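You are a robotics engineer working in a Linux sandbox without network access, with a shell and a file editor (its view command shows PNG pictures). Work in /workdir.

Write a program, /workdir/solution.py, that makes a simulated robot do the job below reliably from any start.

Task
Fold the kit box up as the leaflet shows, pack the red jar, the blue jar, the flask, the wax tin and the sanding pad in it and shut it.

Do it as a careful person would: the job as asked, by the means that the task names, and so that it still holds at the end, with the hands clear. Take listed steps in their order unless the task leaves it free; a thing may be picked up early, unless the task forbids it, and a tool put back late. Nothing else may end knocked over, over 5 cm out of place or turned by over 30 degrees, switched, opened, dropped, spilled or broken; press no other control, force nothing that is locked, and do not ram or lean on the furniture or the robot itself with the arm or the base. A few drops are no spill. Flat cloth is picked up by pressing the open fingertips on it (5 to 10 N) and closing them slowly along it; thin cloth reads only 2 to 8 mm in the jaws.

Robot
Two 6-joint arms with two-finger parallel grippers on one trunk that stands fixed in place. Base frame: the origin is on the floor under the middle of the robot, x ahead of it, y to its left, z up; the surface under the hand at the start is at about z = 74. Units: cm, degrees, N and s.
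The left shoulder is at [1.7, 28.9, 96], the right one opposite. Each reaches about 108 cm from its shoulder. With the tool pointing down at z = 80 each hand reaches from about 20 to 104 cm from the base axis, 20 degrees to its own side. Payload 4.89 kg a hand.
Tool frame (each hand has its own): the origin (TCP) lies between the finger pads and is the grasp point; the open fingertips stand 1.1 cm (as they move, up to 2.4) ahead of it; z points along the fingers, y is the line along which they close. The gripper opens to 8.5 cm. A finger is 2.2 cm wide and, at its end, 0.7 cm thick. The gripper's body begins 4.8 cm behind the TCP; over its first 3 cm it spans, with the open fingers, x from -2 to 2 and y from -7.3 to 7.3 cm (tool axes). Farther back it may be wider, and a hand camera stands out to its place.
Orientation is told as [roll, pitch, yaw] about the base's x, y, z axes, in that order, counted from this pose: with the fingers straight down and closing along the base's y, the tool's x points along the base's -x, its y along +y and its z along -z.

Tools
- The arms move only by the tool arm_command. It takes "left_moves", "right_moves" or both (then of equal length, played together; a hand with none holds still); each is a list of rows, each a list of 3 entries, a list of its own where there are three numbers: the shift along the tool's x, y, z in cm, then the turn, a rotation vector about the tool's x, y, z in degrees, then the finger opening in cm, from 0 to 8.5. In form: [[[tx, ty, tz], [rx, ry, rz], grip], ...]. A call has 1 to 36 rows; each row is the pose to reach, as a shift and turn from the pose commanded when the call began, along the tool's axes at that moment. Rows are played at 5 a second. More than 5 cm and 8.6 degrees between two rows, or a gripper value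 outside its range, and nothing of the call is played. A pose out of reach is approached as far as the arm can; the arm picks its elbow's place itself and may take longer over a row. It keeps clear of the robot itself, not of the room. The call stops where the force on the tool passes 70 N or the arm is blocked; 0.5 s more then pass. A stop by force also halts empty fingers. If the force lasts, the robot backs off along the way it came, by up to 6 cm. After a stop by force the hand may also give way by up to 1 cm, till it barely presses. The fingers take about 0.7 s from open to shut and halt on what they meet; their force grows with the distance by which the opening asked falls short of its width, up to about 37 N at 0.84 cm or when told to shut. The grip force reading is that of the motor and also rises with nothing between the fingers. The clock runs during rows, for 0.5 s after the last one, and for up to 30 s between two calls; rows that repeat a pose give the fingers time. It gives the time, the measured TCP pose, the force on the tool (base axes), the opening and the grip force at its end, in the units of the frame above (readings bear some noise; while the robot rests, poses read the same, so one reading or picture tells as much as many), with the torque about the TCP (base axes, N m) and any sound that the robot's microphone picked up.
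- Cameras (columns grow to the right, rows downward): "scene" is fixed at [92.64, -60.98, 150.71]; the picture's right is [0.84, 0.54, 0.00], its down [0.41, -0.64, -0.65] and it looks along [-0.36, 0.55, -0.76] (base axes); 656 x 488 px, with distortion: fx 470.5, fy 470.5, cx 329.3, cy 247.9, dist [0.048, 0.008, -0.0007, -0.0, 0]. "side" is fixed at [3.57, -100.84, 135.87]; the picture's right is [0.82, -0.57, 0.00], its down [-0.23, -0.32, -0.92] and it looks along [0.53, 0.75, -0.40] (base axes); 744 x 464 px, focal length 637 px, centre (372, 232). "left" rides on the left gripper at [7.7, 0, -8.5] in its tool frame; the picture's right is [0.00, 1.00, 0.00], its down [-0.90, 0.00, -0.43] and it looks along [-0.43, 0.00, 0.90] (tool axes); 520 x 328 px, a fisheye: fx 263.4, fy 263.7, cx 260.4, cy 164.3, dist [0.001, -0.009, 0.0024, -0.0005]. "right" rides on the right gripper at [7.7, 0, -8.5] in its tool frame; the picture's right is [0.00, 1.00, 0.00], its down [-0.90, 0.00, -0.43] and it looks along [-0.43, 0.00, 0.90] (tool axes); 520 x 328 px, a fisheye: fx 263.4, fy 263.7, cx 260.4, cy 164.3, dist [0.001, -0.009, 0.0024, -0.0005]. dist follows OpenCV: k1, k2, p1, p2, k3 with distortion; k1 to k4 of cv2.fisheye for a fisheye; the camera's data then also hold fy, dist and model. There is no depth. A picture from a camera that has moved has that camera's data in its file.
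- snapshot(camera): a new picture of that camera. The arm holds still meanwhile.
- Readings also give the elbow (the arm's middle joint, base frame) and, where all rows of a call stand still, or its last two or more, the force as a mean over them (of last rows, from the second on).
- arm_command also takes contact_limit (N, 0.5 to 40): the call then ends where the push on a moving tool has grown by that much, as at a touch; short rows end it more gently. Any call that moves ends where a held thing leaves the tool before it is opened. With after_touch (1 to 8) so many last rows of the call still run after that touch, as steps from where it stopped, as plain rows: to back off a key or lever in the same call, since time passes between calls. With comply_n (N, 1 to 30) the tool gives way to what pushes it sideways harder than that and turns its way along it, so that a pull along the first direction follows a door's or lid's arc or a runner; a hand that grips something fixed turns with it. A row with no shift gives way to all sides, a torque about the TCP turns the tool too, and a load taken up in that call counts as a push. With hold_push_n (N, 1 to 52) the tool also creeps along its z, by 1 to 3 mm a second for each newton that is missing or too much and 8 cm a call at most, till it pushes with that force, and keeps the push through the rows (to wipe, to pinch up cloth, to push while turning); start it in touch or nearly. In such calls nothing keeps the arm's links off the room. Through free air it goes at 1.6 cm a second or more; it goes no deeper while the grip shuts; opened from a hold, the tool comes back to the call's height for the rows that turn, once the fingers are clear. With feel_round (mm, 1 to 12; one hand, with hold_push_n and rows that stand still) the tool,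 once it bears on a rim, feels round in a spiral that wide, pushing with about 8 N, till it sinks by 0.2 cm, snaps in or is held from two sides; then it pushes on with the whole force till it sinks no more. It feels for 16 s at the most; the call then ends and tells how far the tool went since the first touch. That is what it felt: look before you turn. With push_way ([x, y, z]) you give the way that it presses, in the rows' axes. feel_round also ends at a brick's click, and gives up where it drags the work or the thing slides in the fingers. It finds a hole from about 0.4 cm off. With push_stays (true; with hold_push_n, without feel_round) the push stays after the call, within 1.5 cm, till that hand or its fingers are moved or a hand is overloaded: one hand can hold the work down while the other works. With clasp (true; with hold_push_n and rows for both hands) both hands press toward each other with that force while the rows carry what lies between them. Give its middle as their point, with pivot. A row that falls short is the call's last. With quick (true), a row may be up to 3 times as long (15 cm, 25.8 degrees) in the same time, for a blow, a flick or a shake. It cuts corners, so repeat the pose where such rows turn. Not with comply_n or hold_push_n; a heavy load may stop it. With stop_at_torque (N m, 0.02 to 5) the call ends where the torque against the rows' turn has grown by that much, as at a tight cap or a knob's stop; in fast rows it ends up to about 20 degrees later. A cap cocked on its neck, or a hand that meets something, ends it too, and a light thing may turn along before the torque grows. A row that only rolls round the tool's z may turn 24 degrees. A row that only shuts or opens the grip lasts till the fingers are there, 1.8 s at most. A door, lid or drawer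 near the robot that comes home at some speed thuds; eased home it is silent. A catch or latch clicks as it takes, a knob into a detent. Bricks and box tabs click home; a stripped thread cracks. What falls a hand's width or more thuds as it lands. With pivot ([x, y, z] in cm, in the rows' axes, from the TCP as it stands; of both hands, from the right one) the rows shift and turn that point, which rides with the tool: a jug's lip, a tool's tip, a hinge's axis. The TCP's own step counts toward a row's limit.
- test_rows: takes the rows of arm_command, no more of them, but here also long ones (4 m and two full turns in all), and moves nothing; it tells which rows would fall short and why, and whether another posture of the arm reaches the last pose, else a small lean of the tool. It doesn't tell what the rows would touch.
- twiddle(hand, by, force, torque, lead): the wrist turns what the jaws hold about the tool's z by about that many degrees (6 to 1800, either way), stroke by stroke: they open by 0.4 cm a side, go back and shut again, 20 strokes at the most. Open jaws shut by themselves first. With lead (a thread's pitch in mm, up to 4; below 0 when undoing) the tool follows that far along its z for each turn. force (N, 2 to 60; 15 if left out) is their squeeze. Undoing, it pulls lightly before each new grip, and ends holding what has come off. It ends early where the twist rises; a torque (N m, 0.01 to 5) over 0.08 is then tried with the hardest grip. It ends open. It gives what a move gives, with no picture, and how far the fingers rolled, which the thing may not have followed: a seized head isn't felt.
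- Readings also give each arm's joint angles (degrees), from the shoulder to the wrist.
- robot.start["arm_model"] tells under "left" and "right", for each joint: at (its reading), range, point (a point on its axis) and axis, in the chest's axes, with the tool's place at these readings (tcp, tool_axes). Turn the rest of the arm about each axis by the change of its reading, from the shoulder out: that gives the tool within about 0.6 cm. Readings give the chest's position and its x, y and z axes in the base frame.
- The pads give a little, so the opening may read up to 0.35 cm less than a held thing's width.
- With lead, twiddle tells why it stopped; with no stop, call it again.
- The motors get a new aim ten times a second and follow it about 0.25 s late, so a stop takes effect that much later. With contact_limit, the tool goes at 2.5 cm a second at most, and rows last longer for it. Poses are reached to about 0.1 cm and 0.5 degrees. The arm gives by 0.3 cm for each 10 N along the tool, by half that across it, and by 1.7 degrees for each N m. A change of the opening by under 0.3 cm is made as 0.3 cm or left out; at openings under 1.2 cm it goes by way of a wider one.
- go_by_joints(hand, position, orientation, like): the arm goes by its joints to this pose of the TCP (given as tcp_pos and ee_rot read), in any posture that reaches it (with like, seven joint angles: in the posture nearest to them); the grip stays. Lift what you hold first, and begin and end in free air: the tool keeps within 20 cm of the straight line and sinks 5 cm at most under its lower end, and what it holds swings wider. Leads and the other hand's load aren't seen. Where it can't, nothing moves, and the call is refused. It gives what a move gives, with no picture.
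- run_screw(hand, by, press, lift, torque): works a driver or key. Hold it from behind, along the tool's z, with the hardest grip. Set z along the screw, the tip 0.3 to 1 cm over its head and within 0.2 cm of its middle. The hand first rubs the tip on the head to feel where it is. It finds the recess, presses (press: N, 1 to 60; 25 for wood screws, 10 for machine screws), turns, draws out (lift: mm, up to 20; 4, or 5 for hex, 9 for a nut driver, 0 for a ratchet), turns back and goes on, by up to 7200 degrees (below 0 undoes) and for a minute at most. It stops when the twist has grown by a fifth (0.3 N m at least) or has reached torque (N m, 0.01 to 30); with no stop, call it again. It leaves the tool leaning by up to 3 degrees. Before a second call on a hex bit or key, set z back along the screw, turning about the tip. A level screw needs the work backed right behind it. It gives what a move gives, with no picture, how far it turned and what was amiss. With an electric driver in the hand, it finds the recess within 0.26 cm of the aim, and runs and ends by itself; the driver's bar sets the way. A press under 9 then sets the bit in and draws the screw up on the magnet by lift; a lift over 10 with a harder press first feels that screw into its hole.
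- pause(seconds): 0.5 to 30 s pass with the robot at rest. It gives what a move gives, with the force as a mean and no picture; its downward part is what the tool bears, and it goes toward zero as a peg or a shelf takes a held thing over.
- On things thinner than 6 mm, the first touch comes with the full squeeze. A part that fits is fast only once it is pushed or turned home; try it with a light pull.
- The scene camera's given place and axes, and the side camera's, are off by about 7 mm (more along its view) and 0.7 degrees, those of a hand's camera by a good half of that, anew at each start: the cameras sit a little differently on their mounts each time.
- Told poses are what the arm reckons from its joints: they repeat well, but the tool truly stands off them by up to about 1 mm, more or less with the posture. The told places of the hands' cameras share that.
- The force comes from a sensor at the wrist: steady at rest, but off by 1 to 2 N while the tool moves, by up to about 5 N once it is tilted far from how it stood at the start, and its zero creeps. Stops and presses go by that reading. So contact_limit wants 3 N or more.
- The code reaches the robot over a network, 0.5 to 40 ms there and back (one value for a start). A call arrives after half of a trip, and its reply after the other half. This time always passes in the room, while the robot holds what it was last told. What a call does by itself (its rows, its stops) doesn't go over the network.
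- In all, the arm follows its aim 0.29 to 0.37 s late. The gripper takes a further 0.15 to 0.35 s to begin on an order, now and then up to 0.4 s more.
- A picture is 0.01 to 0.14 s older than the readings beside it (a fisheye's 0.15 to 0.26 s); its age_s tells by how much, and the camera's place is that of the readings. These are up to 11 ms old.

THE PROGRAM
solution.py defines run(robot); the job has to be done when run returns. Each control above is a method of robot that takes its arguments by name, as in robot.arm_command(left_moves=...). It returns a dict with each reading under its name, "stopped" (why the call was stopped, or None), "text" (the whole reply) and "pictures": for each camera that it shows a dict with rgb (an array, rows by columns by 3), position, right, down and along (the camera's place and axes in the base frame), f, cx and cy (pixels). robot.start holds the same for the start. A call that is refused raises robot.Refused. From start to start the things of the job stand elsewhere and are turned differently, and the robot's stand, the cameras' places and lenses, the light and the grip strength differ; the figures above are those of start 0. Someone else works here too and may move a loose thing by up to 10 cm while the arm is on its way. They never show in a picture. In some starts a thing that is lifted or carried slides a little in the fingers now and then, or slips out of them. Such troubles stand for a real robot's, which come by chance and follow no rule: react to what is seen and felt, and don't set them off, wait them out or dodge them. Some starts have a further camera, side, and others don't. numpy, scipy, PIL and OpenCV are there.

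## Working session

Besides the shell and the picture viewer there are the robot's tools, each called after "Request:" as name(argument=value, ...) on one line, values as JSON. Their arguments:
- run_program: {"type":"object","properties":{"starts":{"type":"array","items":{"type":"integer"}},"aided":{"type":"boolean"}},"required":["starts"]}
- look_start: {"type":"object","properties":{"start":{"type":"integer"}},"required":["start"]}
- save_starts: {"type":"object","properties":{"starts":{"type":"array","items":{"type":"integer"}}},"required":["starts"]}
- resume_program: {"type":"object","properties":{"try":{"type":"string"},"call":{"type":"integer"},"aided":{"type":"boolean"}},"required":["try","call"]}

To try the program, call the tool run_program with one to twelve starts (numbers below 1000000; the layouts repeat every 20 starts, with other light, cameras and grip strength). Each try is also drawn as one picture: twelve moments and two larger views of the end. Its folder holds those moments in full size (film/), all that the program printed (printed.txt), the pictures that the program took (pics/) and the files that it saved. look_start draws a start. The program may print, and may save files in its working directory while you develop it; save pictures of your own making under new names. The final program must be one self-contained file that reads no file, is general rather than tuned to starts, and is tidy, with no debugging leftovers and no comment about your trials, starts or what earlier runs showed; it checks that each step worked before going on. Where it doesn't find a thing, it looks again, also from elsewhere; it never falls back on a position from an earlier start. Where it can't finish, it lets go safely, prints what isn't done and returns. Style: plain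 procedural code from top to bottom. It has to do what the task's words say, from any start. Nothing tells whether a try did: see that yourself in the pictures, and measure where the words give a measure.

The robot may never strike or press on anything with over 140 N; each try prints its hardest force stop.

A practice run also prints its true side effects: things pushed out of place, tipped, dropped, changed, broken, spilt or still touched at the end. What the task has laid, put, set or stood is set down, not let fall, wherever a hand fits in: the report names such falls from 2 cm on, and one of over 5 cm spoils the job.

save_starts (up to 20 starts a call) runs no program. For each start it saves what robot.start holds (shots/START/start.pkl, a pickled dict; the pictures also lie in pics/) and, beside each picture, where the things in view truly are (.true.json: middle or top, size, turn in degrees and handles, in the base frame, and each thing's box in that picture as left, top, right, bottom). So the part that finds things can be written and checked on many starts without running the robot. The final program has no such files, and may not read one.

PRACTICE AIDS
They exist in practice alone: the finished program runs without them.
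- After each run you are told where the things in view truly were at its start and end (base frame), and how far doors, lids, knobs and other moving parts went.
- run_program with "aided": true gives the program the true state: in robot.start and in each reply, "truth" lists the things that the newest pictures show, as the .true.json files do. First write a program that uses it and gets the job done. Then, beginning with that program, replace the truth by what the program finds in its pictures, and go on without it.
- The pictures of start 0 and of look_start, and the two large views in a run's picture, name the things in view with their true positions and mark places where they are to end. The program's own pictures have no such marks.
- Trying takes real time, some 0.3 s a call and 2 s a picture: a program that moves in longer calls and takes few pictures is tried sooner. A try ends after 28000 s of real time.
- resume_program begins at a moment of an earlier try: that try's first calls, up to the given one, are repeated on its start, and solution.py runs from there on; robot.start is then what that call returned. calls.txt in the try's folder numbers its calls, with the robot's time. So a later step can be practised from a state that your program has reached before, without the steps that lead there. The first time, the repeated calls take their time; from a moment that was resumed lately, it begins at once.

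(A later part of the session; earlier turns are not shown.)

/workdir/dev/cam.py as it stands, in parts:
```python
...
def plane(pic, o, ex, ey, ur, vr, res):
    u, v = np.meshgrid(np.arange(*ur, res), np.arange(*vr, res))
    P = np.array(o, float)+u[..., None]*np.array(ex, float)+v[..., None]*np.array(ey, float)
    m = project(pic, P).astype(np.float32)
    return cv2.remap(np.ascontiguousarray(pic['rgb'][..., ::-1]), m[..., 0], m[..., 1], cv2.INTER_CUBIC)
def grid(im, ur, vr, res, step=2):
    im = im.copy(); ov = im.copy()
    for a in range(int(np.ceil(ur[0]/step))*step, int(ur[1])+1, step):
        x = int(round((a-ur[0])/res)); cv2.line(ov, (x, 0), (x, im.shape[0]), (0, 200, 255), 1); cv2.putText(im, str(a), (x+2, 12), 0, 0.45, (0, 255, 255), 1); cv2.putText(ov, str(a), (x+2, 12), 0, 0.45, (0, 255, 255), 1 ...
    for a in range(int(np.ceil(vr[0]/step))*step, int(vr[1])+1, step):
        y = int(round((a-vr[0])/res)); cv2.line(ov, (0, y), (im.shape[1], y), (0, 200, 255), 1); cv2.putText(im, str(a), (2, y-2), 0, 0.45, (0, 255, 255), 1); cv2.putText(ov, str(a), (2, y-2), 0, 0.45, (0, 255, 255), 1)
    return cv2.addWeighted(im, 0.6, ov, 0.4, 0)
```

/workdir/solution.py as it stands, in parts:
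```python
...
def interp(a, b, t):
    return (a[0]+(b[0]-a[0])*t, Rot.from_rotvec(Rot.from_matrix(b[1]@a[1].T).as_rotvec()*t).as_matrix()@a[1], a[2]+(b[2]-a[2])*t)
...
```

View /tmp/a.png

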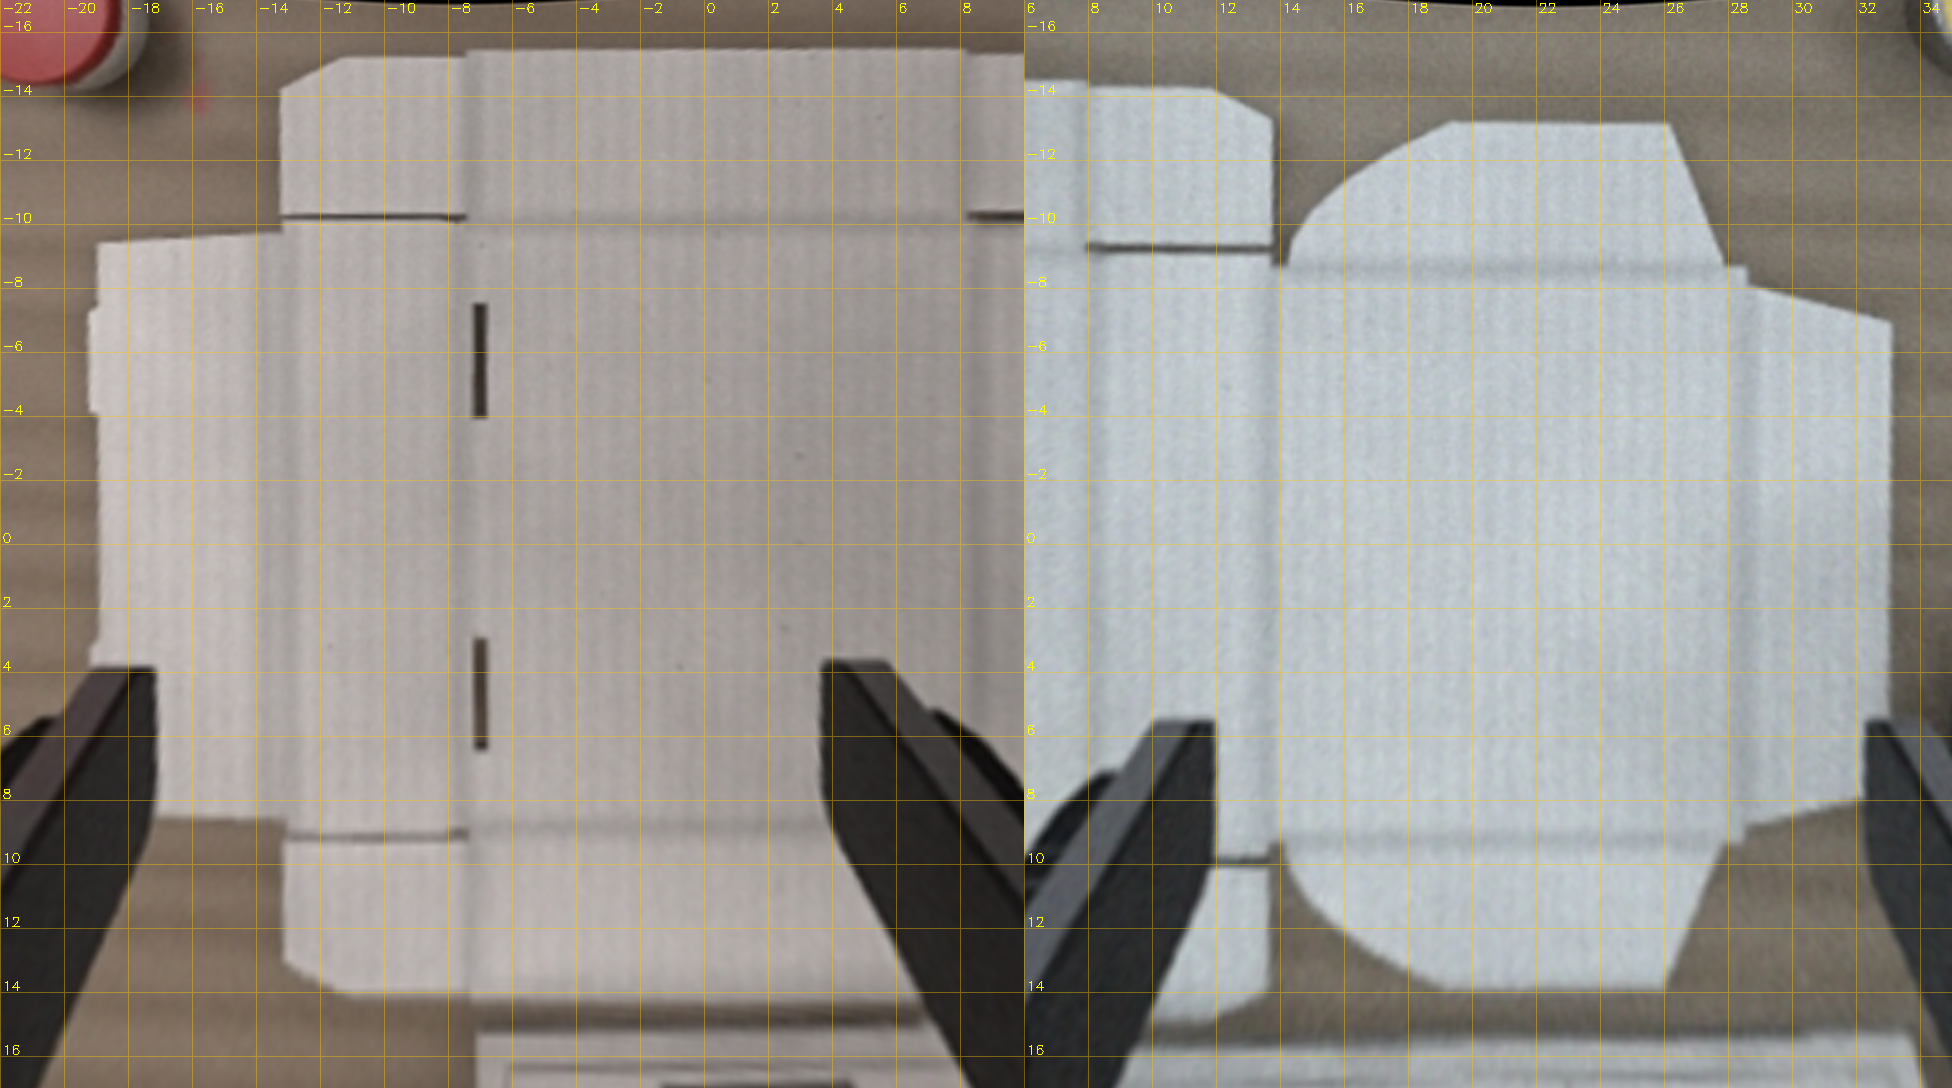

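Request:
run_program(starts=[0])

```text
start 0: the program ran to its end; ended at 18 s after 15 calls; force stops 0; side effects: none; picture: runs/008_start0/film.png
truly, at the start (base frame, cm): kit box middle [74.8, -7.3, 74.1], turned 0.0 degrees; red jar middle [58.6, -27.5, 75.5], turned 41.0 degrees; kit box inside top [74.8, -7.2, 74.3], turned 0.0 degrees; blue jar middle [61.5, -35.6, 75.5], turned -115.0 degrees; flask middle [74.2, -38.3, 75.1], turned 174.0 degrees; wax tin middle [57.0, 29.4, 75.0], turned -39.0 degrees; sanding pad middle [81.4, 30.4, 75.1], turned 173.0 degrees; kit box left lid wing middle [63.5, 14.4, 74.1], turned to 0.0 degrees (shut 90.0, open 0.0); kit box left back ear middle [62.4, 3.4, 74.1], turned to 0.0 degrees (shut 90.0, open 0.0); kit box lid middle [74.8, 14.0, 74.1], turned to 0.0 degrees (shut 90.0, open 0.0); kit box left side middle [62.3, -7.3, 74.1], turned to 0.0 degrees (shut 90.0, open 0.0); kit box inner wall middle [74.7, -24.4, 74.1], turned to -0.0 degrees (shut 90.0, open 0.0); kit box back wall middle [74.8, 3.6, 74.1], turned to -0.0 degrees (shut 90.0, open 0.0); kit box wall top middle [74.7, -21.4, 74.1], turned to -0.0 degrees (shut 90.0, open 0.0); kit box lid flap middle [74.9, 23.9, 74.1], turned to 0.0 degrees (shut 90.0, open 0.0); kit box left front ear middle [62.3, -18.1, 74.1], turned to -0.0 degrees (shut 90.0, open 0.0)
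truly, at the end (base frame, cm): kit box middle [74.8, -7.3, 74.1], turned 0.0 degrees; red jar middle [58.6, -27.5, 75.5], turned 41.0 degrees; kit box inside top [74.8, -7.2, 74.3], turned 0.0 degrees; blue jar middle [61.5, -35.6, 75.5], turned -115.0 degrees; flask middle [74.2, -38.3, 75.1], turned 174.0 degrees; wax tin middle [57.0, 29.4, 75.0], turned -39.0 degrees; sanding pad middle [81.4, 30.4, 75.1], turned 173.0 degrees; kit box left front ear middle [62.3, -18.1, 74.1], turned to -0.0 degrees (shut 90.0, open 0.0); kit box left side middle [62.3, -7.3, 74.1], turned to 0.0 degrees (shut 90.0, open 0.0); kit box front wall middle [74.7, -18.3, 74.1], turned to -0.0 degrees (shut 90.0, open 0.0); kit box wall top middle [74.7, -21.4, 74.1], turned to -0.0 degrees (shut 90.0, open 0.0); kit box left back ear middle [62.4, 3.4, 74.1], turned to 0.0 degrees (shut 90.0, open 0.0); kit box inner wall middle [74.7, -24.4, 74.1], turned to -0.0 degrees (shut 90.0, open 0.0); kit box left lid wing middle [63.5, 14.4, 74.1], turned to 0.0 degrees (shut 90.0, open 0.0); kit box back wall middle [74.8, 3.6, 74.1], turned to -0.0 degrees (shut 90.0, open 0.0); kit box lid middle [74.8, 14.0, 74.1], turned to 0.0 degrees (shut 90.0, open 0.0)
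truly, parts that move: kit box left lid wing turns from 90 (shut) to 0 (open) degrees: 0 at the start, 0 to 0 on the way, 0 at the end; kit box left back ear turns from 90 (shut) to 0 (open) degrees: 0 at the start, 0 to 0 on the way, 0 at the end; kit box lid turns from 90 (shut) to 0 (open) degrees: 0 at the start, 0 to 0 on the way, 0 at the end; kit box left side turns from 90 (shut) to 0 (open) degrees: 0 at the start, 0 to 0 on the way, 0 at the end; kit box inner wall turns from 90 (shut) to 0 (open) degrees: -0 at the start, -0 to -0 on the way, -0 at the end; kit box back wall turns from 90 (shut) to 0 (open) degrees: -0 at the start, -0 to -0 on the way, -0 at the end; kit box wall top turns from 90 (shut) to 0 (open) degrees: -0 at the start, -0 to -0 on the way, -0 at the end; kit box lid flap turns from 90 (shut) to 0 (open) degrees: 0 at the start, 0 to 0 on the way, 0 at the end
t4 l p [ 62.01   5.94 103.97] err [ 0.01 -0.06 -0.03] F [-1.8, -1.4, -1.1] gap 8.51 
t4 r p [ 61.99 -14.    99.99] err [-0.01  0.   -0.01] F [-0.4, -0.4, -0.2] gap 0.0 
t6 l p [ 62.     5.96 103.93] err [ 0.   -0.04 -0.07] F [-1.9, -1.4, -1.3] gap 8.51 
t6 r p [ 61.97 -13.99 100.  ] err [-0.03  0.01  0.  ] F [0.0, -1.0, 0.6] gap 3.01 
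t9 l p [ 62.     5.96 103.93] err [ 0.   -0.04 -0.07] F [-1.9, -1.5, -1.3] gap 8.51 
t9 r p [ 61.97 -13.99 100.  ] err [-0.03  0.01  0.  ] F [0.0, -1.0, 0.4] gap 6.0 
t12 l p [ 62.     5.96 103.93] err [ 0.   -0.04 -0.07] F [-1.7, -1.5, -1.2] gap 8.51 
t12 r p [ 61.97 -13.99 100.  ] err [-0.03  0.01  0.  ] F [-0.2, -0.8, 0.6] gap 8.48 
t17 l p [ 62.     5.96 103.93] err [ 0.   -0.04 -0.07] F [-1.7, -1.5, -1.3] gap 8.51 
t17 r p [ 61.99 -13.98 100.02] err [-0.01  0.02  0.02] F [-0.7, -0.8, 0.2] gap 0.0
```

```bash
cd /workdir; python3 -c "
import sys; sys.path.insert(0,'dev')
from cam import *; import pickle
res=1/22; out=[]
for n in ('y0','y3','y8','x0'):
    pic,(p,R)=pickle.load(open(f'runs/008_start0/{n}.pkl','rb'))
    pic['rgb']=(255*(pic['rgb']/255.)**0.55).astype(np.uint8)
    ex=R[:,1] if n[0]=='y' else R[:,0]
    ur=(-9,9) if n[0]=='y' else (-7,13)
    out.append(grid(plane(pic,p+np.array([0,1.1,0]),ex,R[:,2],ur,(-20,4),res),ur,(-20,4),res))
cv2.imwrite('/tmp/a.png',np.hstack(out))
"
```

```text
(no output)
```

View /tmp/a.png

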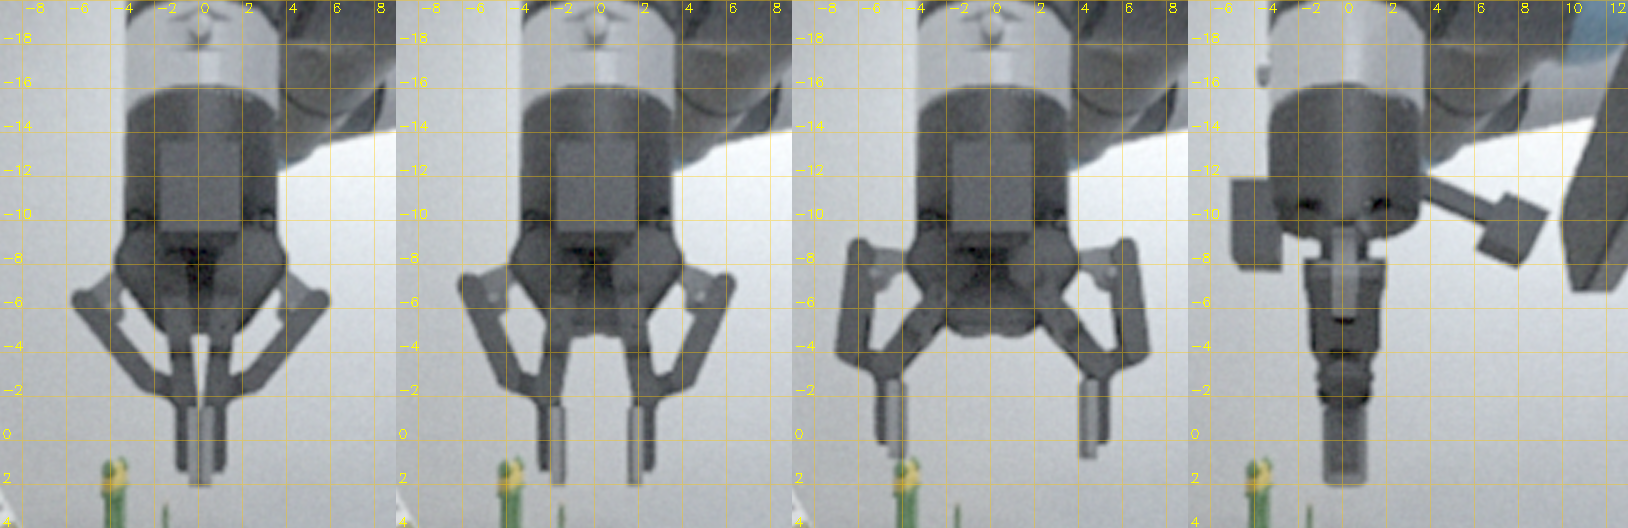

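```bash
cd /workdir
python3 -c "
import sys; sys.path.insert(0,'dev')
from cam import *; import pickle
res=1/3.2; out=[]
for i in range(20):
    d=pickle.load(open(f'shots/{i}/start.pkl','rb'))['pictures']
    ur=(-75,75); vr=(25,125)
    im=grid(plane(d['scene'],[0,0,74],[0,-1,0],[1,0,0],ur,vr,res),ur,vr,res,20)[:320,:480]
    cv2.putText(im,str(i)+(' side' if 'side' in d else ''),(380,310),0,0.7,(0,0,255),2)
    out.append(im)
cv2.imwrite('/tmp/a.png',np.vstack([np.hstack(out[r*4:r*4+4]) for r in range(5)]))
"
```

```text
(no output)
```

View /tmp/a.png

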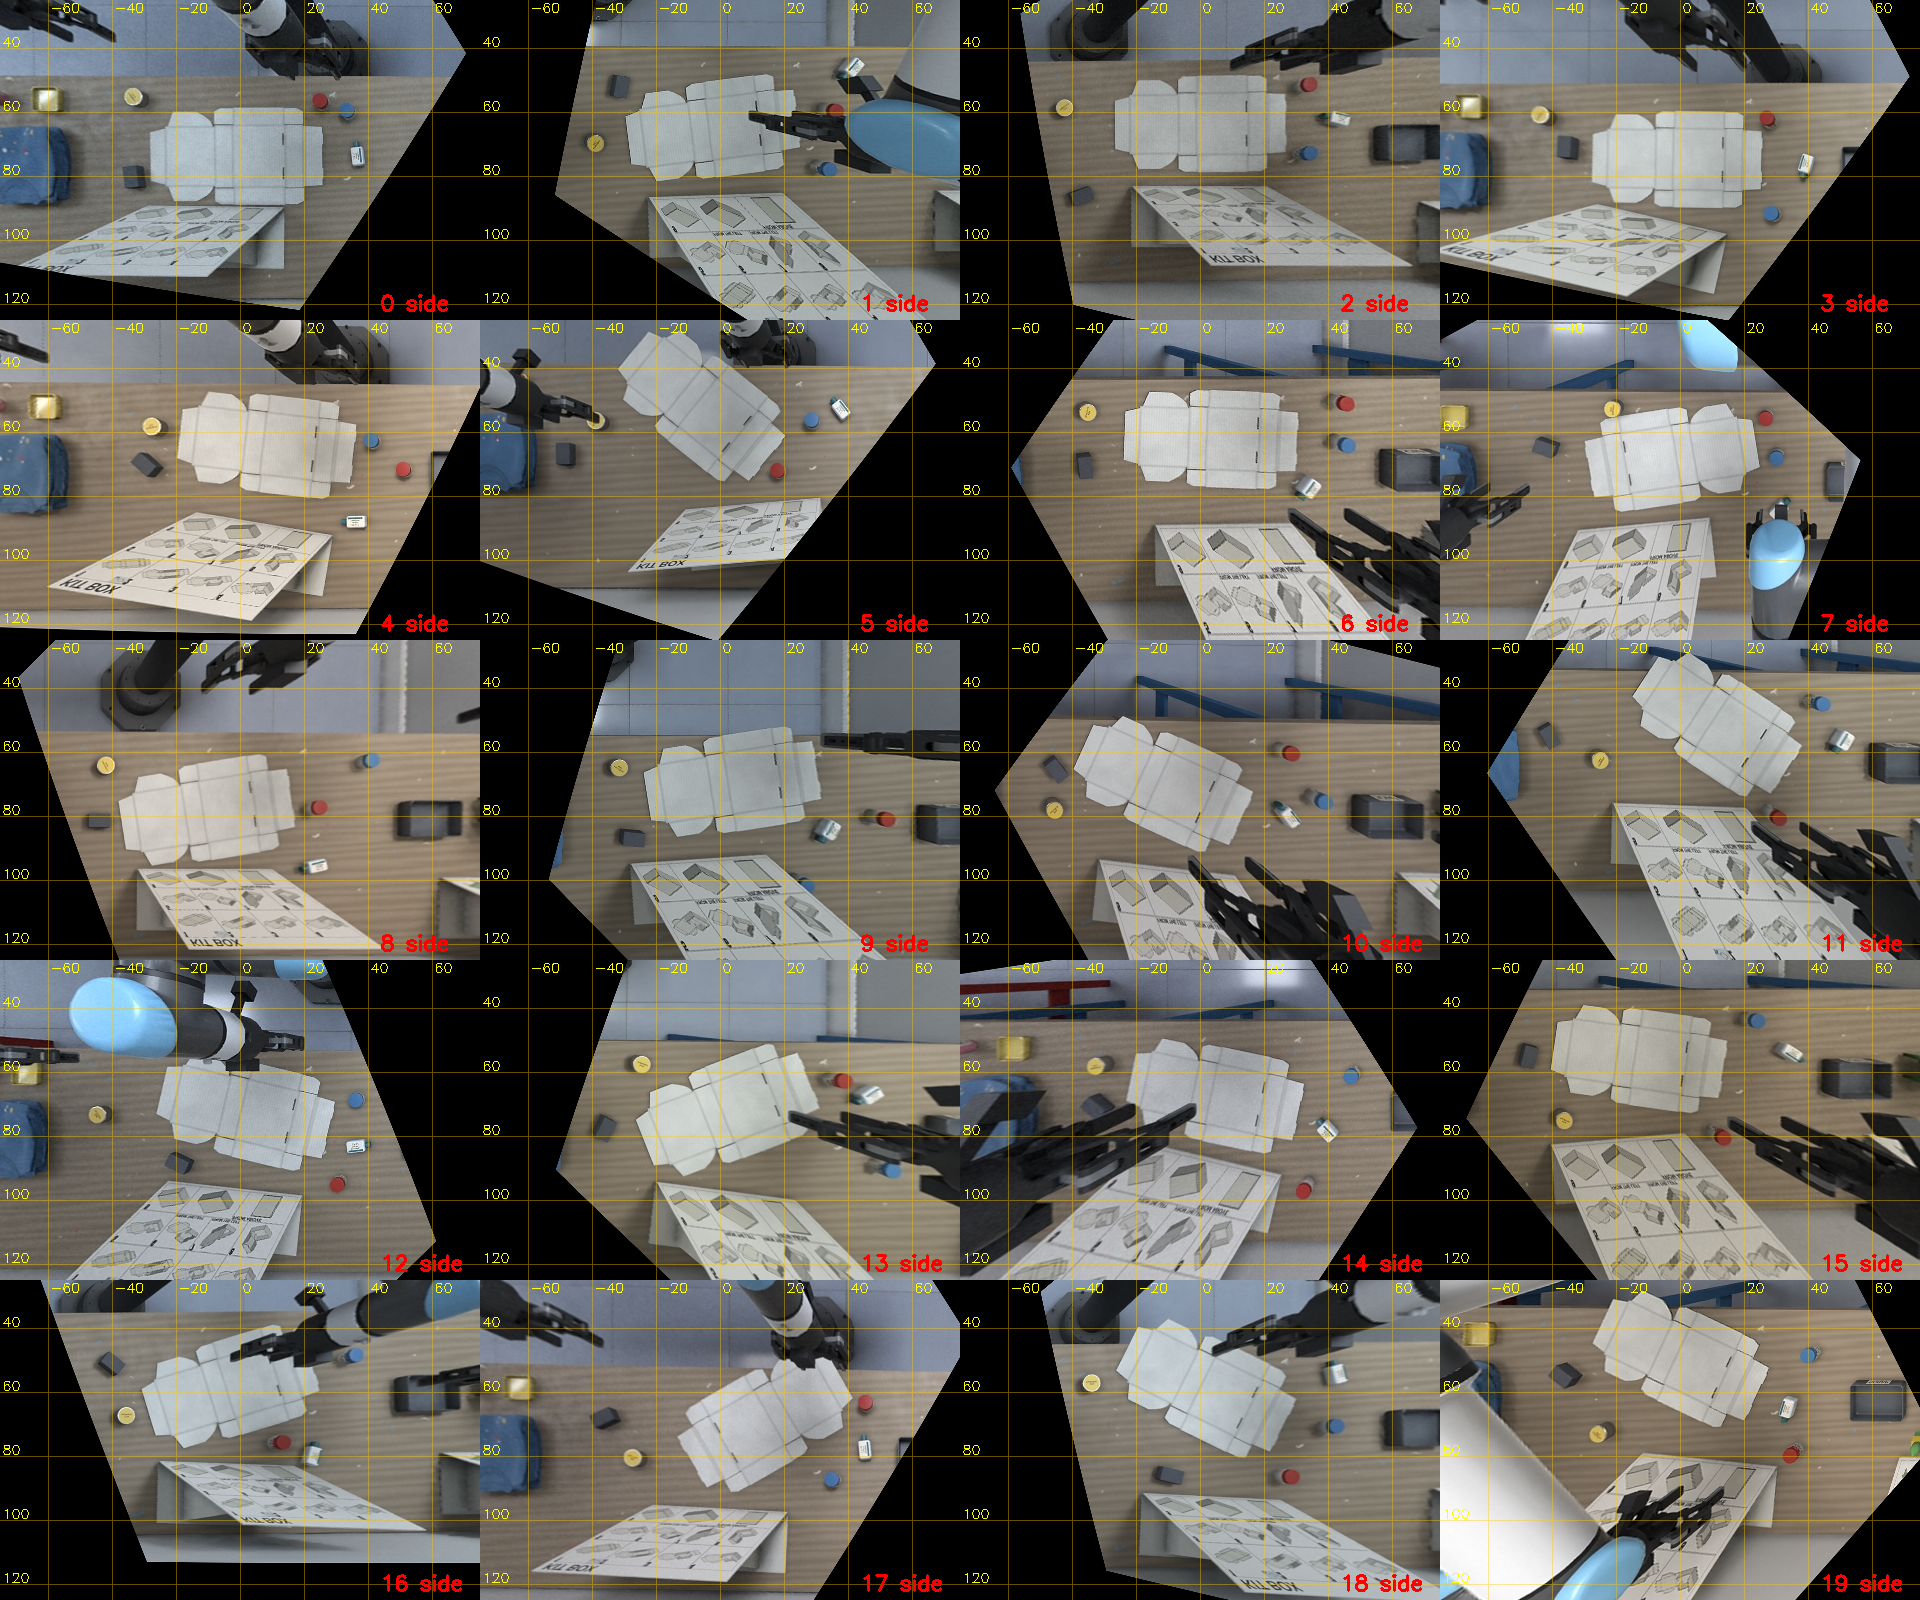

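```bash
cd /workdir
cat > dev/a_core.py <<'EOF'
import cv2
import numpy as np
from scipy.spatial.transform import Rotation

DOWN = np.diag([-1.0, 1.0, -1.0])
X, Y, Z = np.eye(3)
S = {}


class Trouble(Exception):
    pass


def turn(axis, degrees):
    return Rotation.from_rotvec(np.radians(degrees) * np.asarray(axis, float)).as_matrix()


def unit(v):
    return np.asarray(v, float) / np.linalg.norm(v)


def sin(a):
    return np.sin(np.radians(a))


def cos(a):
    return np.cos(np.radians(a))


def real(hand):
    return hand if S['flip'][1] > 0 else {'left': 'right', 'right': 'left'}[hand]


def reading(hand, name):
    return S['reply'][real(hand) + '_' + name]


def force(hand):
    return np.array(reading(hand, 'ft_force')) * S['flip']


def measured(hand):
    R = Rotation.from_euler('xyz', reading(hand, 'ee_rot'), degrees=True).as_matrix() @ DOWN
    return np.array(reading(hand, 'tcp_pos')) * S['flip'], R * np.outer(S['flip'], S['flip'])


def split(hand, R):
    axis = np.cross(Z, -R[:, 2])
    lean = np.arctan2(np.linalg.norm(axis), -R[2, 2])
    swing = axis / max(np.linalg.norm(axis), 1e-9) * lean
    flat = Rotation.from_rotvec(-swing).as_matrix() @ R @ DOWN
    low = -140 if hand == 'right' else -220
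    return swing, (np.degrees(np.arctan2(flat[1, 0], flat[0, 0])) - low) % 360 + low


def between(hand, a, b, t):
    (sa, ya), (sb, yb) = split(hand, a[1]), split(hand, b[1])
    R = Rotation.from_rotvec(sa + (sb - sa) * t).as_matrix() @ turn(Z, ya + (yb - ya) * t) @ DOWN
    return a[0] + (b[0] - a[0]) * t, R, a[2] + (b[2] - a[2]) * t


def row_count(hand, a, b, cm, deg):
    (sa, ya), (sb, yb) = split(hand, a[1]), split(hand, b[1])
    return max(np.linalg.norm(b[0] - a[0]) / cm, (np.degrees(np.linalg.norm(sb - sa)) + abs(yb - ya)) / deg)


def move(paths, cm=4.5, deg=8.3, push=None, **options):
    paths = {h: (w if isinstance(w, list) else [w]) for h, w in paths.items()}
    at = {h: S[h] for h in paths}
    rows = {h: [] for h in paths}
    for i in range(max(len(w) for w in paths.values())):
        goal = {h: w[min(i, len(w) - 1)] for h, w in paths.items()}
        n = max(1, int(np.ceil(max(row_count(h, at[h], goal[h], cm, deg) for h in paths) - 1e-6)))
        for h in paths:
            rows[h] += [between(h, at[h], goal[h], (j + 1) / n) for j in range(n)]
        at = goal
    flip = S['flip']
    for first in range(0, len(rows[h]), 36):
        call = dict(options)
        for h in paths:
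            p, R, _ = S[h]
            call[real(h) + '_moves'] = [
                [(R.T @ (q - p) * flip).tolist(),
                 (np.degrees(Rotation.from_matrix(R.T @ Q).as_rotvec()) * flip * flip[1]).tolist(),
                 float(np.clip(g, 0, 8.5))] for q, Q, g in rows[h][first:first + 36]]
            if push is not None:
                call['push_way'] = (R.T @ push * flip).tolist()
        S['reply'] = S['robot'].arm_command(**call)
        stopped = S['reply']['stopped']
        for h in paths:
            S[h] = rows[h][first:first + 36][-1]
            if stopped or 'hold_push_n' in options:
                S[h] = (*measured(h), S[h][2])
        log_move(paths, rows)
        if stopped:
            break
    return stopped


def tip_length(gap):
    return float(np.interp(gap, [0, 2, 3, 4, 5, 6, 7, 8.5], [2.4, 2.38, 2.32, 2.22, 2.07, 1.87, 1.62, 1.1]))


def tip(point, R, gap=0.0):
    return np.asarray(point, float) - R[:, 2] * tip_length(gap), R, gap


def tip_of(hand):
    p, R = measured(hand)
    return p + R[:, 2] * tip_length(reading(hand, 'finger_gap'))


def shifted(pose, by):
    return pose[0] + by, pose[1], pose[2]


def posture(yaw, lean=0.0, toward=Y):
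    return turn(np.cross(Z, toward), lean) @ turn(Z, yaw) @ DOWN


def box_axes():
    return turn(Z, S['box'][2])


def in_room(point):
    return np.array([S['box'][0], S['box'][1], S['table']]) + np.asarray(point, float) @ box_axes().T


def in_box(point):
    return (np.asarray(point, float) - in_room([0, 0, 0])) @ box_axes()


def at_box(point, R, gap=0.0):
    return tip(in_room(point), box_axes() @ R, gap)


def rest(seconds):
    S['reply'] = S['robot'].pause(seconds=seconds)


def begin(robot, flip=1.0):
    S.update(robot=robot, reply=robot.start, flip=np.array([1.0, flip, 1.0]), table=74.0)
    for hand in ('left', 'right'):
        S[hand] = (*measured(hand), float(np.clip(reading(hand, 'finger_gap'), 0, 8.5)))
EOF
cat > dev/dbg.py <<'EOF'


import pickle
np.set_printoptions(precision=2, suppress=True, linewidth=200)
ANG = {}
VERB = [0]
def short(n): return n.replace('kit box ', '').replace('left ', 'L').replace('right ', 'R').replace('front ear', 'fe').replace('back ear', 'be').replace('lid wing', 'w').replace(' wall', '').replace('wall ', '').replace('lid flap', 'flap')
def things(): return {short(t['name']): t for t in S['reply'].get('truth', [])}
def log_move(paths, rows):
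    for n, t in things().items():
        if 'now' in t: ANG[n] = t['now']
    for h in paths:
        err = measured(h)[0]-rows[h][-1][0]
        if VERB[0] or S['reply']['stopped'] or (np.linalg.norm(err) > 0.6 and np.linalg.norm(measured(h)[0]-S[h][0]) > 0.6):
            print(f"   t{S['reply']['time']:.0f} {h[0]} tip", in_box(tip_of(h)) if 'box' in S else tip_of(h), 'err', err, 'F', force(h), 'g', reading(h, 'finger_gap'), (S['reply']['stopped'] or '')[:70])
    for l in S['reply']['text'].split('\n'):
        if not l.startswith(('left', 'right', 'chest', 'time', 'stopped')): print('   >', l[:200])
def state(tag=''):
    log_move({}, {})
    T = things(); b = T.get('kit box')
    print(f"t{S['reply']['time']:.0f}", tag, b and (b['centre'], b['yaw'], b['tilt']), ' '.join(f"{n}={t['now']:.0f}" for n, t in sorted(T.items()) if 'now' in t and abs(t['now']) > 1.5))
def true_box():
    T = things(); b = T['kit box']; f = S['flip']
    c = np.array(b['centre'])*f
    yaw = b['yaw'] if f[1] > 0 else 180-b['yaw']
    ax = [t['axis'] for n, t in T.items() if n in ('back', 'lid', 'flap')]+[-np.array(t['axis']) for n, t in T.items() if n in ('front', 'top', 'inner')]
    if ax:
        a = np.mean(ax, 0); y = np.degrees(np.arctan2(a[1], a[0])); y = y if f[1] > 0 else 180-y
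        y = yaw+(y-yaw+180) % 360-180
        yaw = np.clip(y, yaw-0.5, yaw+0.5)
    return np.array([c[0], c[1], (yaw+180) % 360-180])
def shot(cam, name=None):
    r = S['robot'].snapshot(camera=cam)
    if name: pickle.dump((r['pictures'][cam], r.get('truth')), open(name+'.pkl', 'wb'))
EOF
cat > dev/b_fold.py <<'EOF'


HALF = 0.15


def hold(hand, point, R, newtons=45):
    move({hand: [at_box(np.add(point, [0, 0, 9]), R), at_box(np.add(point, [0, 0, 1.1]), R)]})
    move({hand: [S[hand]] * 7}, hold_push_n=newtons, push=-Z, push_stays=True)
    if force(hand)[2] < 0.5 * newtons:
        raise Trouble('the box could not be held down')


def raise_hand(hand, height=10):
    move({hand: shifted(S[hand], Z * max(0.0, S['table'] + height - tip_of(hand)[2]))})


def edge_point(length, angle, overlap):
    out, up = np.array([cos(angle), sin(angle)]), np.array([sin(angle), -cos(angle)])
    if angle <= 90:
        return length * out + HALF * up + [0, HALF - overlap]
    return (length - overlap) * out + HALF * up + [0, HALF]


def fold_flat(hand, hinge, out, length, R, final, newtons=16):
    def pose(reach, height):
        return at_box(np.add(hinge, out * (reach + 1.1) + Z * height), R)

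    way = box_axes() @ -out
    move({hand: [pose(length + 0.7, 8), pose(length + 0.7, 0.8)]})
    rise = 0.55 * length
    for stroke in range(5):
        move({hand: pose(length + 0.6, 0.04)}, cm=1.0)
        start = S[hand]
        arc = [shifted(start, Z * rise * t + way * 0.8 * length * (1 - np.sqrt(1 - (0.55 * t) ** 2))) for t in np.linspace(0.1, 1, 10)]
        move({hand: [start] * 7 + arc}, hold_push_n=newtons if stroke != 1 else 10, push=way)
        reach = (in_box(tip_of(hand)) - hinge) @ out - 1.1
        pressing = -force(hand) @ way
        state(f'stroke {stroke} reach {reach:.2f} F {pressing:.1f}')
        if stroke > 0 and pressing > 2 and reach < 0.72 * length:
            break
        move({hand: pose(length + 0.6, rise)}, cm=1.5)
        state('  set')
    else:
        raise Trouble('a panel would not lift')
    now = np.degrees(np.arccos(np.clip(reach / length, 0, 1)))
    there = [pose(*edge_point(length, a, 1.25)) for a in np.linspace(now + 8, final, 11)]
    move({hand: there + there[-1:]})
    state(f'over {final} F {force(hand)}')
    back = [pose(*edge_point(length, a, 1.25)) for a in np.linspace(final, 72, 5)[1:]]
    move({hand: back + [shifted(back[-1], Z * 4)]})
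    state('  set')


def finger_reach(direction, R):
    d = np.abs(direction @ R)
    return max(1.1 * d[0] + 0.7 * d[1], 0.7 * d[0] + 1.2 * d[1])


def fold_ear(hand, sx, sy, R, final):
    hinge = np.array([9.65 * sx, 7.82 * sy, 1.8])
    out, inward = Y * sy, -X * sx

    def pose(angle, lift=0.0):
        face = out * sin(angle) - inward * cos(angle)
        along = out * cos(angle) + inward * sin(angle)
        return at_box(hinge + along * 4.2 + face * (HALF + finger_reach(face, R)) + Z * lift, R)

    move({hand: [pose(-25, 6.5), pose(-25)]})
    move({hand: [pose(a) for a in np.linspace(-12, final, 14)] + [pose(final)]})
    state(f'ear {sx} {sy} over {final} F {force(hand)}')
    move({hand: [pose(a) for a in np.linspace(final, 70, 5)[1:]] + [pose(70, 6.5)]})
    state('  set')
EOF
cat > dev/e4.py <<'EOF'


def run(robot):
    begin(robot)
    S['box'] = true_box()
    RB = posture(-90)
    move({'left': at_box([-16, 8, 14], posture(0)), 'right': at_box([0, -6, 14], posture(-90, 28, -Y))})
    hold('right', [0, -2.5, 0], posture(-90, 28, -Y))
    for sx in (-1, 1):
        S['box'] = true_box()
        if sx > 0: move({'left': [at_box([-12, 14, 10], posture(0)), at_box([0, 16, 10], posture(0)), at_box([16, 12, 10], posture(0))]})
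        fold_flat('left', np.array([9.65*sx, 1.5, 0]), X*sx, 5.55, posture(0), 141)
    S['box'] = true_box()
    move({'left': at_box([12, 12, 10], RB)})
    for sx in (1, -1):
        fold_ear('left', sx, 1, RB, 140)
    shot('scene')
    raise_hand('right', 12); state()
    S['box'] = true_box()
    move({'left': at_box([0, 6, 12], posture(90, 28, Y)), 'right': at_box([-12, -12, 10], posture(90))})
    hold('left', [0, 2.5, 0], posture(90, 28, Y))
    for sx in (-1, 1):
        fold_ear('right', sx, -1, posture(90), 140)
    shot('scene'); shot('left')
EOF
cat > mk.sh <<'EOF'
#!/bin/bash
cd /workdir; cat dev/a_core.py dev/dbg.py dev/b_fold.py "$@" > solution.py; python3 -m py_compile solution.py
EOF
chmod +x mk.sh; ./mk.sh dev/e4.py
```

```text
(no output)
```

Request:
run_program(starts=[15], aided=true)

```text
start 15: the program ran to its end; ended at 123 s after 55 calls; force stops 4, the hardest at 159 N; side effects: none; picture: runs/009_start15/film.png
truly, at the start (base frame, cm): kit box middle [56.6, 5.5, 74.1], turned 8.0 degrees; red jar middle [78.9, -11.1, 75.5], turned -65.0 degrees; kit box inside top [56.6, 5.7, 74.3], turned 8.0 degrees; blue jar middle [43.4, -20.9, 75.5], turned 48.0 degrees; flask middle [54.0, -33.6, 75.1], turned -57.0 degrees; wax tin middle [74.2, 36.6, 75.0], turned 115.0 degrees; sanding pad middle [54.6, 47.4, 75.1], turned -166.0 degrees; kit box inner wall middle [59.0, -11.4, 74.1], turned to -0.0 degrees (shut 90.0, open 0.0); kit box wall top middle [58.6, -8.4, 74.1], turned to -0.0 degrees (shut 90.0, open 0.0); kit box lid middle [53.6, 26.6, 74.1], turned to 0.0 degrees (shut 90.0, open 0.0); kit box left front ear middle [45.9, -6.9, 74.1], turned to -0.0 degrees (shut 90.0, open 0.0); kit box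 back wall middle [55.1, 16.3, 74.1], turned to -0.0 degrees (shut 90.0, open 0.0); kit box front wall middle [58.2, -5.3, 74.1], turned to -0.0 degrees (shut 90.0, open 0.0); kit box left lid wing middle [42.3, 25.3, 74.1], turned to 0.0 degrees (shut 90.0, open 0.0); kit box left back ear middle [42.8, 14.4, 74.1], turned to 0.0 degrees (shut 90.0, open 0.0); kit box lid flap middle [52.2, 36.5, 74.1], turned to 0.0 degrees (shut 90.0, open 0.0)
truly, at the end (base frame, cm): kit box middle [67.2, 7.6, 74.2], turned 20.0 degrees; red jar middle [84.4, -10.2, 75.5], turned -75.0 degrees; kit box inside top [67.1, 7.7, 74.3], turned 20.0 degrees; blue jar middle [43.4, -20.9, 75.5], turned 48.0 degrees; flask middle [54.0, -33.6, 75.1], turned -57.0 degrees; wax tin middle [74.6, 38.8, 75.0], turned 117.0 degrees; sanding pad middle [54.6, 47.4, 75.1], turned -166.0 degrees; kit box left side middle [57.1, 3.9, 76.7], turned to 68.0 degrees (shut 90.0, open 0.0); kit box left back ear middle [55.7, 13.8, 77.6], turned to 47.9 degrees (shut 90.0, open 0.0); kit box left front ear middle [60.8, -6.2, 76.7], turned to 0.8 degrees (shut 90.0, open 0.0); kit box wall top middle [71.9, -5.6, 74.2], turned to 1.0 degrees (shut 90.0, open 0.0); kit box inner wall middle [72.9, -8.5, 74.3], turned to 0.2 degrees (shut 90.0, open 0.0); kit box front wall middle [70.9, -2.7, 74.2], turned to 0.9 degrees (shut 90.0, open 0.0); kit box back wall middle [63.5, 17.8, 74.2], turned to -0.5 degrees (shut 90.0, open 0.0); kit box right side middle [76.7, 11.0, 76.9], turned to 79.5 degrees (shut 90.0, open 0.0); kit box right front ear middle [80.5, 0.9, 76.8], turned to -1.8 degrees (shut 90.0, open 0.0)
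truly, parts that move: kit box inner wall turns from 90 (shut) to 0 (open) degrees: -0 at the start, -0 to 0.2 on the way, 0.2 at the end; kit box wall top turns from 90 (shut) to 0 (open) degrees: -0 at the start, -0 to 1 on the way, 1 at the end; kit box lid turns from 90 (shut) to 0 (open) degrees: 0 at the start, 0 to 0 on the way, 0 at the end; kit box left front ear turns from 90 (shut) to 0 (open) degrees: -0 at the start, -0.7 to 1.5 on the way, 0.8 at the end; kit box back wall turns from 90 (shut) to 0 (open) degrees: -0 at the start, -5.3 to 0.1 on the way, -0.5 at the end; kit box front wall turns from 90 (shut) to 0 (open) degrees: -0 at the start, -0 to 1.6 on the way, 0.9 at the end; kit box left lid wing turns from 90 (shut) to 0 (open) degrees: 0 at the start, 0 to 0.2 on the way, 0.2 at the end; kit box left back ear turns from 90 (shut) to 0 (open) degrees: 0 at the start, -0.6 to 95.4 on the way, 47.9 at the end
5, 74.1], 7.0, 0) Lside=68 Rbe=-2 Rfe=-2 Rside=135
t82   set ([57.1, 5.5, 74.1], 7.0, 0) Lside=68 Rside=69
   t86 l tip [13.99 10.97  3.75] err [1.09 0.16 1.95] F [24.7  4.2 34. ] g 0.0 
   t90 l tip [6.06 5.79 2.46] err [0.21 0.23 0.66] F [ 5.1  8.2 11. ] g 0.0 
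t90 ear 1 1 over 140 F [ 5.1  8.2 11. ] ([56.8, 5.4, 74.1], 10.0, 0) Lside=68 Rbe=-26 Rfe=-26 Rside=146
t92   set ([56.7, 5.9, 74.1], 12.0, 0) Lside=68 Rbe=-8 Rfe=-12 Rside=81
   t94 l tip [-12.93  10.88   4.92] err [-0.1  -0.11  3.12] F [-1.3  0.   2. ] g 0.0 stopped in row 7 (left hand): the force on the tool passed its limit a
   > stops so far: 1, the hardest at 139 N
   > stops so far: 1, the hardest at 139 N
   > stops so far: 1, the hardest at 139 N
t98 ear -1 1 over 140 F [0.6 2.3 1.7] ([60.0, 2.2, 74.1], 5.0, 0) Lbe=95 Lside=75 Rside=80
   > stops so far: 1, the hardest at 139 N
   > stops so far: 1, the hardest at 139 N
t100   set ([60.0, 2.2, 74.1], 5.0, 0) Lbe=48 Lside=68 Rside=80
   > stops so far: 1, the hardest at 139 N
   > stops so far: 1, the hardest at 139 N
t101  ([60.0, 2.2, 74.2], 5.0, 0) Lbe=48 Lside=68 Rside=80
   > stops so far: 1, the hardest at 139 N
   > stops so far: 1, the hardest at 139 N
   > stops so far: 1, the hardest at 139 N
   t112 r tip [-12.47 -10.91   4.46] err [0.32 0.08 2.66] F [-2.2 -1.4  6.5] g 0.0 stopped in row 3 (right hand): the force on the tool passed its limit 
   > stops so far: 2, the hardest at 159 N
   t114 r tip [-11.55 -11.09   4.64] err [-5.3  -6.05  2.84] F [-1.5 -0.8  6.7] g 0.0 stopped in row 3 (right hand): the force on the tool passed its limit 
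   > stops so far: 3, the hardest at 159 N
   > stops so far: 3, the hardest at 159 N
t114 ear -1 -1 over 140 F [-1.5 -0.8  6.7] ([60.1, 2.2, 74.3], 5.0, 1) Lbe=48 Lside=76 Rbe=-8 Rside=80
   t115 r tip [-5.56 -7.69  4.74] err [ 0.32  2.94 -3.56] F [ 0.2 -2.5  6.3] g 0.0 stopped in row 4 (right hand): the force on the tool passed its limit 
   > stops so far: 4, the hardest at 159 N
   > stops so far: 4, the hardest at 159 N
t115   set ([63.6, 6.1, 74.4], 6.0, 2) Lbe=48 Lside=97 Rbe=-8 Rside=80 back=-5 front=2
   > stops so far: 4, the hardest at 159 N
   > stops so far: 4, the hardest at 159 N
   > stops so far: 4, the hardest at 159 N
t121 ear 1 -1 over 140 F [ 0.9 -0.7  1.7] ([67.2, 7.6, 74.2], 20.0, 0) Lbe=48 Lside=68 Rfe=-2 Rside=80
   > stops so far: 4, the hardest at 159 N
   > stops so far: 4, the hardest at 159 N
t123   set ([67.2, 7.6, 74.2], 20.0, 0) Lbe=48 Lside=68 Rfe=-2 Rside=80
```

```bash
cd /workdir; head -24 runs/009_start15/printed.txt | cut -c1-170
```

```text
t14 stroke 0 reach 2.72 F 0.9 ([57.1, 5.5, 74.1], 7.0, 0) 
t16   set ([57.1, 5.5, 74.1], 7.0, 0) 
t21 stroke 1 reach 2.96 F 0.6 ([57.1, 5.5, 74.1], 7.0, 0) 
t23   set ([57.1, 5.5, 74.1], 7.0, 0) 
t28 stroke 2 reach 2.99 F -0.2 ([57.3, 5.5, 74.1], 7.0, 0) Lside=2
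t30   set ([57.3, 5.5, 74.1], 7.0, 0) Lside=2
t35 stroke 3 reach 3.90 F 8.7 ([57.3, 5.5, 74.1], 7.0, 0) Lside=34
t38 over 141 F [-1.2 -1.7  3.3] ([57.3, 5.5, 74.1], 7.0, 0) Lside=134
t40   set ([57.3, 5.5, 74.1], 7.0, 0) Lside=68
t50 stroke 0 reach -1.89 F 0.4 ([57.3, 5.5, 74.1], 7.0, 0) Lside=68
t52   set ([57.3, 5.5, 74.1], 7.0, 0) Lside=68
t57 stroke 1 reach 3.23 F 0.1 ([57.3, 5.5, 74.1], 7.0, 0) Lside=68
t58   set ([57.3, 5.5, 74.1], 7.0, 0) Lside=68
t64 stroke 2 reach 3.32 F 0.2 ([57.2, 5.5, 74.1], 7.0, 0) Lside=68 Rside=3
t65   set ([57.2, 5.5, 74.1], 7.0, 0) Lside=68 Rside=3
t71 stroke 3 reach 4.22 F 7.3 ([57.1, 5.5, 74.1], 7.0, 0) Lside=68 Rside=38
t72   set ([57.1, 5.5, 74.1], 7.0, 0) Lside=68 Rside=14
t77 stroke 4 reach 3.47 F 3.2 ([57.1, 5.5, 74.1], 7.0, 0) Lside=68 Rside=50
t80 over 141 F [2.5 0.4 5.3] ([57.1, 5.5, 74.1], 7.0, 0) Lside=68 Rbe=-2 Rfe=-2 Rside=135
t82   set ([57.1, 5.5, 74.1], 7.0, 0) Lside=68 Rside=69
   t86 l tip [13.99 10.97  3.75] err [1.09 0.16 1.95] F [24.7  4.2 34. ] g 0.0 
   t90 l tip [6.06 5.79 2.46] err [0.21 0.23 0.66] F [ 5.1  8.2 11. ] g 0.0 
t90 ear 1 1 over 140 F [ 5.1  8.2 11. ] ([56.8, 5.4, 74.1], 10.0, 0) Lside=68 Rbe=-26 Rfe=-26 Rside=146
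t92   set ([56.7, 5.9, 74.1], 12.0, 0) Lside=68 Rbe=-8 Rfe=-12 Rside=81
```

```bash
cd /workdir
sed -i "s/'time', 'stopped'))/'time', 'stopped', 'stops so'))/" dev/dbg.py
cat > dev/e5.py <<'EOF'


def run(robot):
    begin(robot)
    S['box'] = true_box()
    R = posture(0)
    move({'left': at_box([0, 20, 8], R), 'right': at_box([0, -6, 14], posture(-90, 28, -Y))})
    move({'left': at_box([0, 20, 1], R)},cm=3)
    VERB[0]=1
    move({'left': [S['left']]*5+[shifted(S['left'], X*1.5)]}, cm=0.2, hold_push_n=20, push=-Z); state('drag')
    move({'left': at_box([0, 20, 1], R)},cm=3)
    S['box'] = true_box()
    hold('right', [0, -2.5, 0], posture(-90, 28, -Y),50)
    move({'left': [S['left']]*5+[shifted(S['left'], -X*1.5)]}, cm=0.2, hold_push_n=10, push=-Z); state('rub')
    S['box'] = true_box()
    move({'left': [at_box([0, 20, 6], R), at_box([-17.2, 12, 6], R), at_box([-17.2, 0, 6], R), at_box([-17.2, 0, 0.8], R)]},cm=3)
    move({'left': at_box([-17.2, 0, -1], R)}, cm=0.2, contact_limit=3)
    z0=in_box(tip_of('left'))[2]
    hinge=np.array([-9.65,0,0]); out=-X; length=5.55
    def pose(reach, height): return at_box(np.add(hinge, out * (reach + 1.1) + Z * height), R)
    way=box_axes()@X
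    for F in (20,26):
        move({'left': pose(length + 0.4, z0)}, cm=1.0)
        start=S['left']
        move({'left': [start]*8+[shifted(start,Z*2.8)]}, cm=0.2, hold_push_n=F, push=way); state('lift'); a=ANG['Lside']
        move({'left': pose(length + 0.6, 3)}, cm=1.0); state('set')
        if a>20: break
    S['box'] = true_box()
    move({'left': pose(length + 0.4, 0.1)}, cm=1.0)
    start=S['left']
    move({'left': [start]*6+[shifted(start,Z*3)]}, cm=0.25, hold_push_n=8, push=way); state('lift2')
    VERB[0]=0
    now=60
    for final,t in ((100,0),(100,15),(130,0),(155,0),(168,0),(177,0),(184,3)):
        there = [pose(*edge_point(length, a, 1.25)) for a in np.linspace(now, final, 8)]
        move({'left': there})
        rest(max(t,0.5)); state(f'over {final} F {reading("left","mean force")}')
        now=0.56*final-22
        move({'left': [pose(*edge_point(length, a, 1.25)+[0.3,0]) for a in np.linspace(final, now, 8)[1:]]}); state('  set')
    rest(20); state('20s')
    shot('scene')
EOF
./mk.sh dev/e5.py
```

```text
(no output)
```

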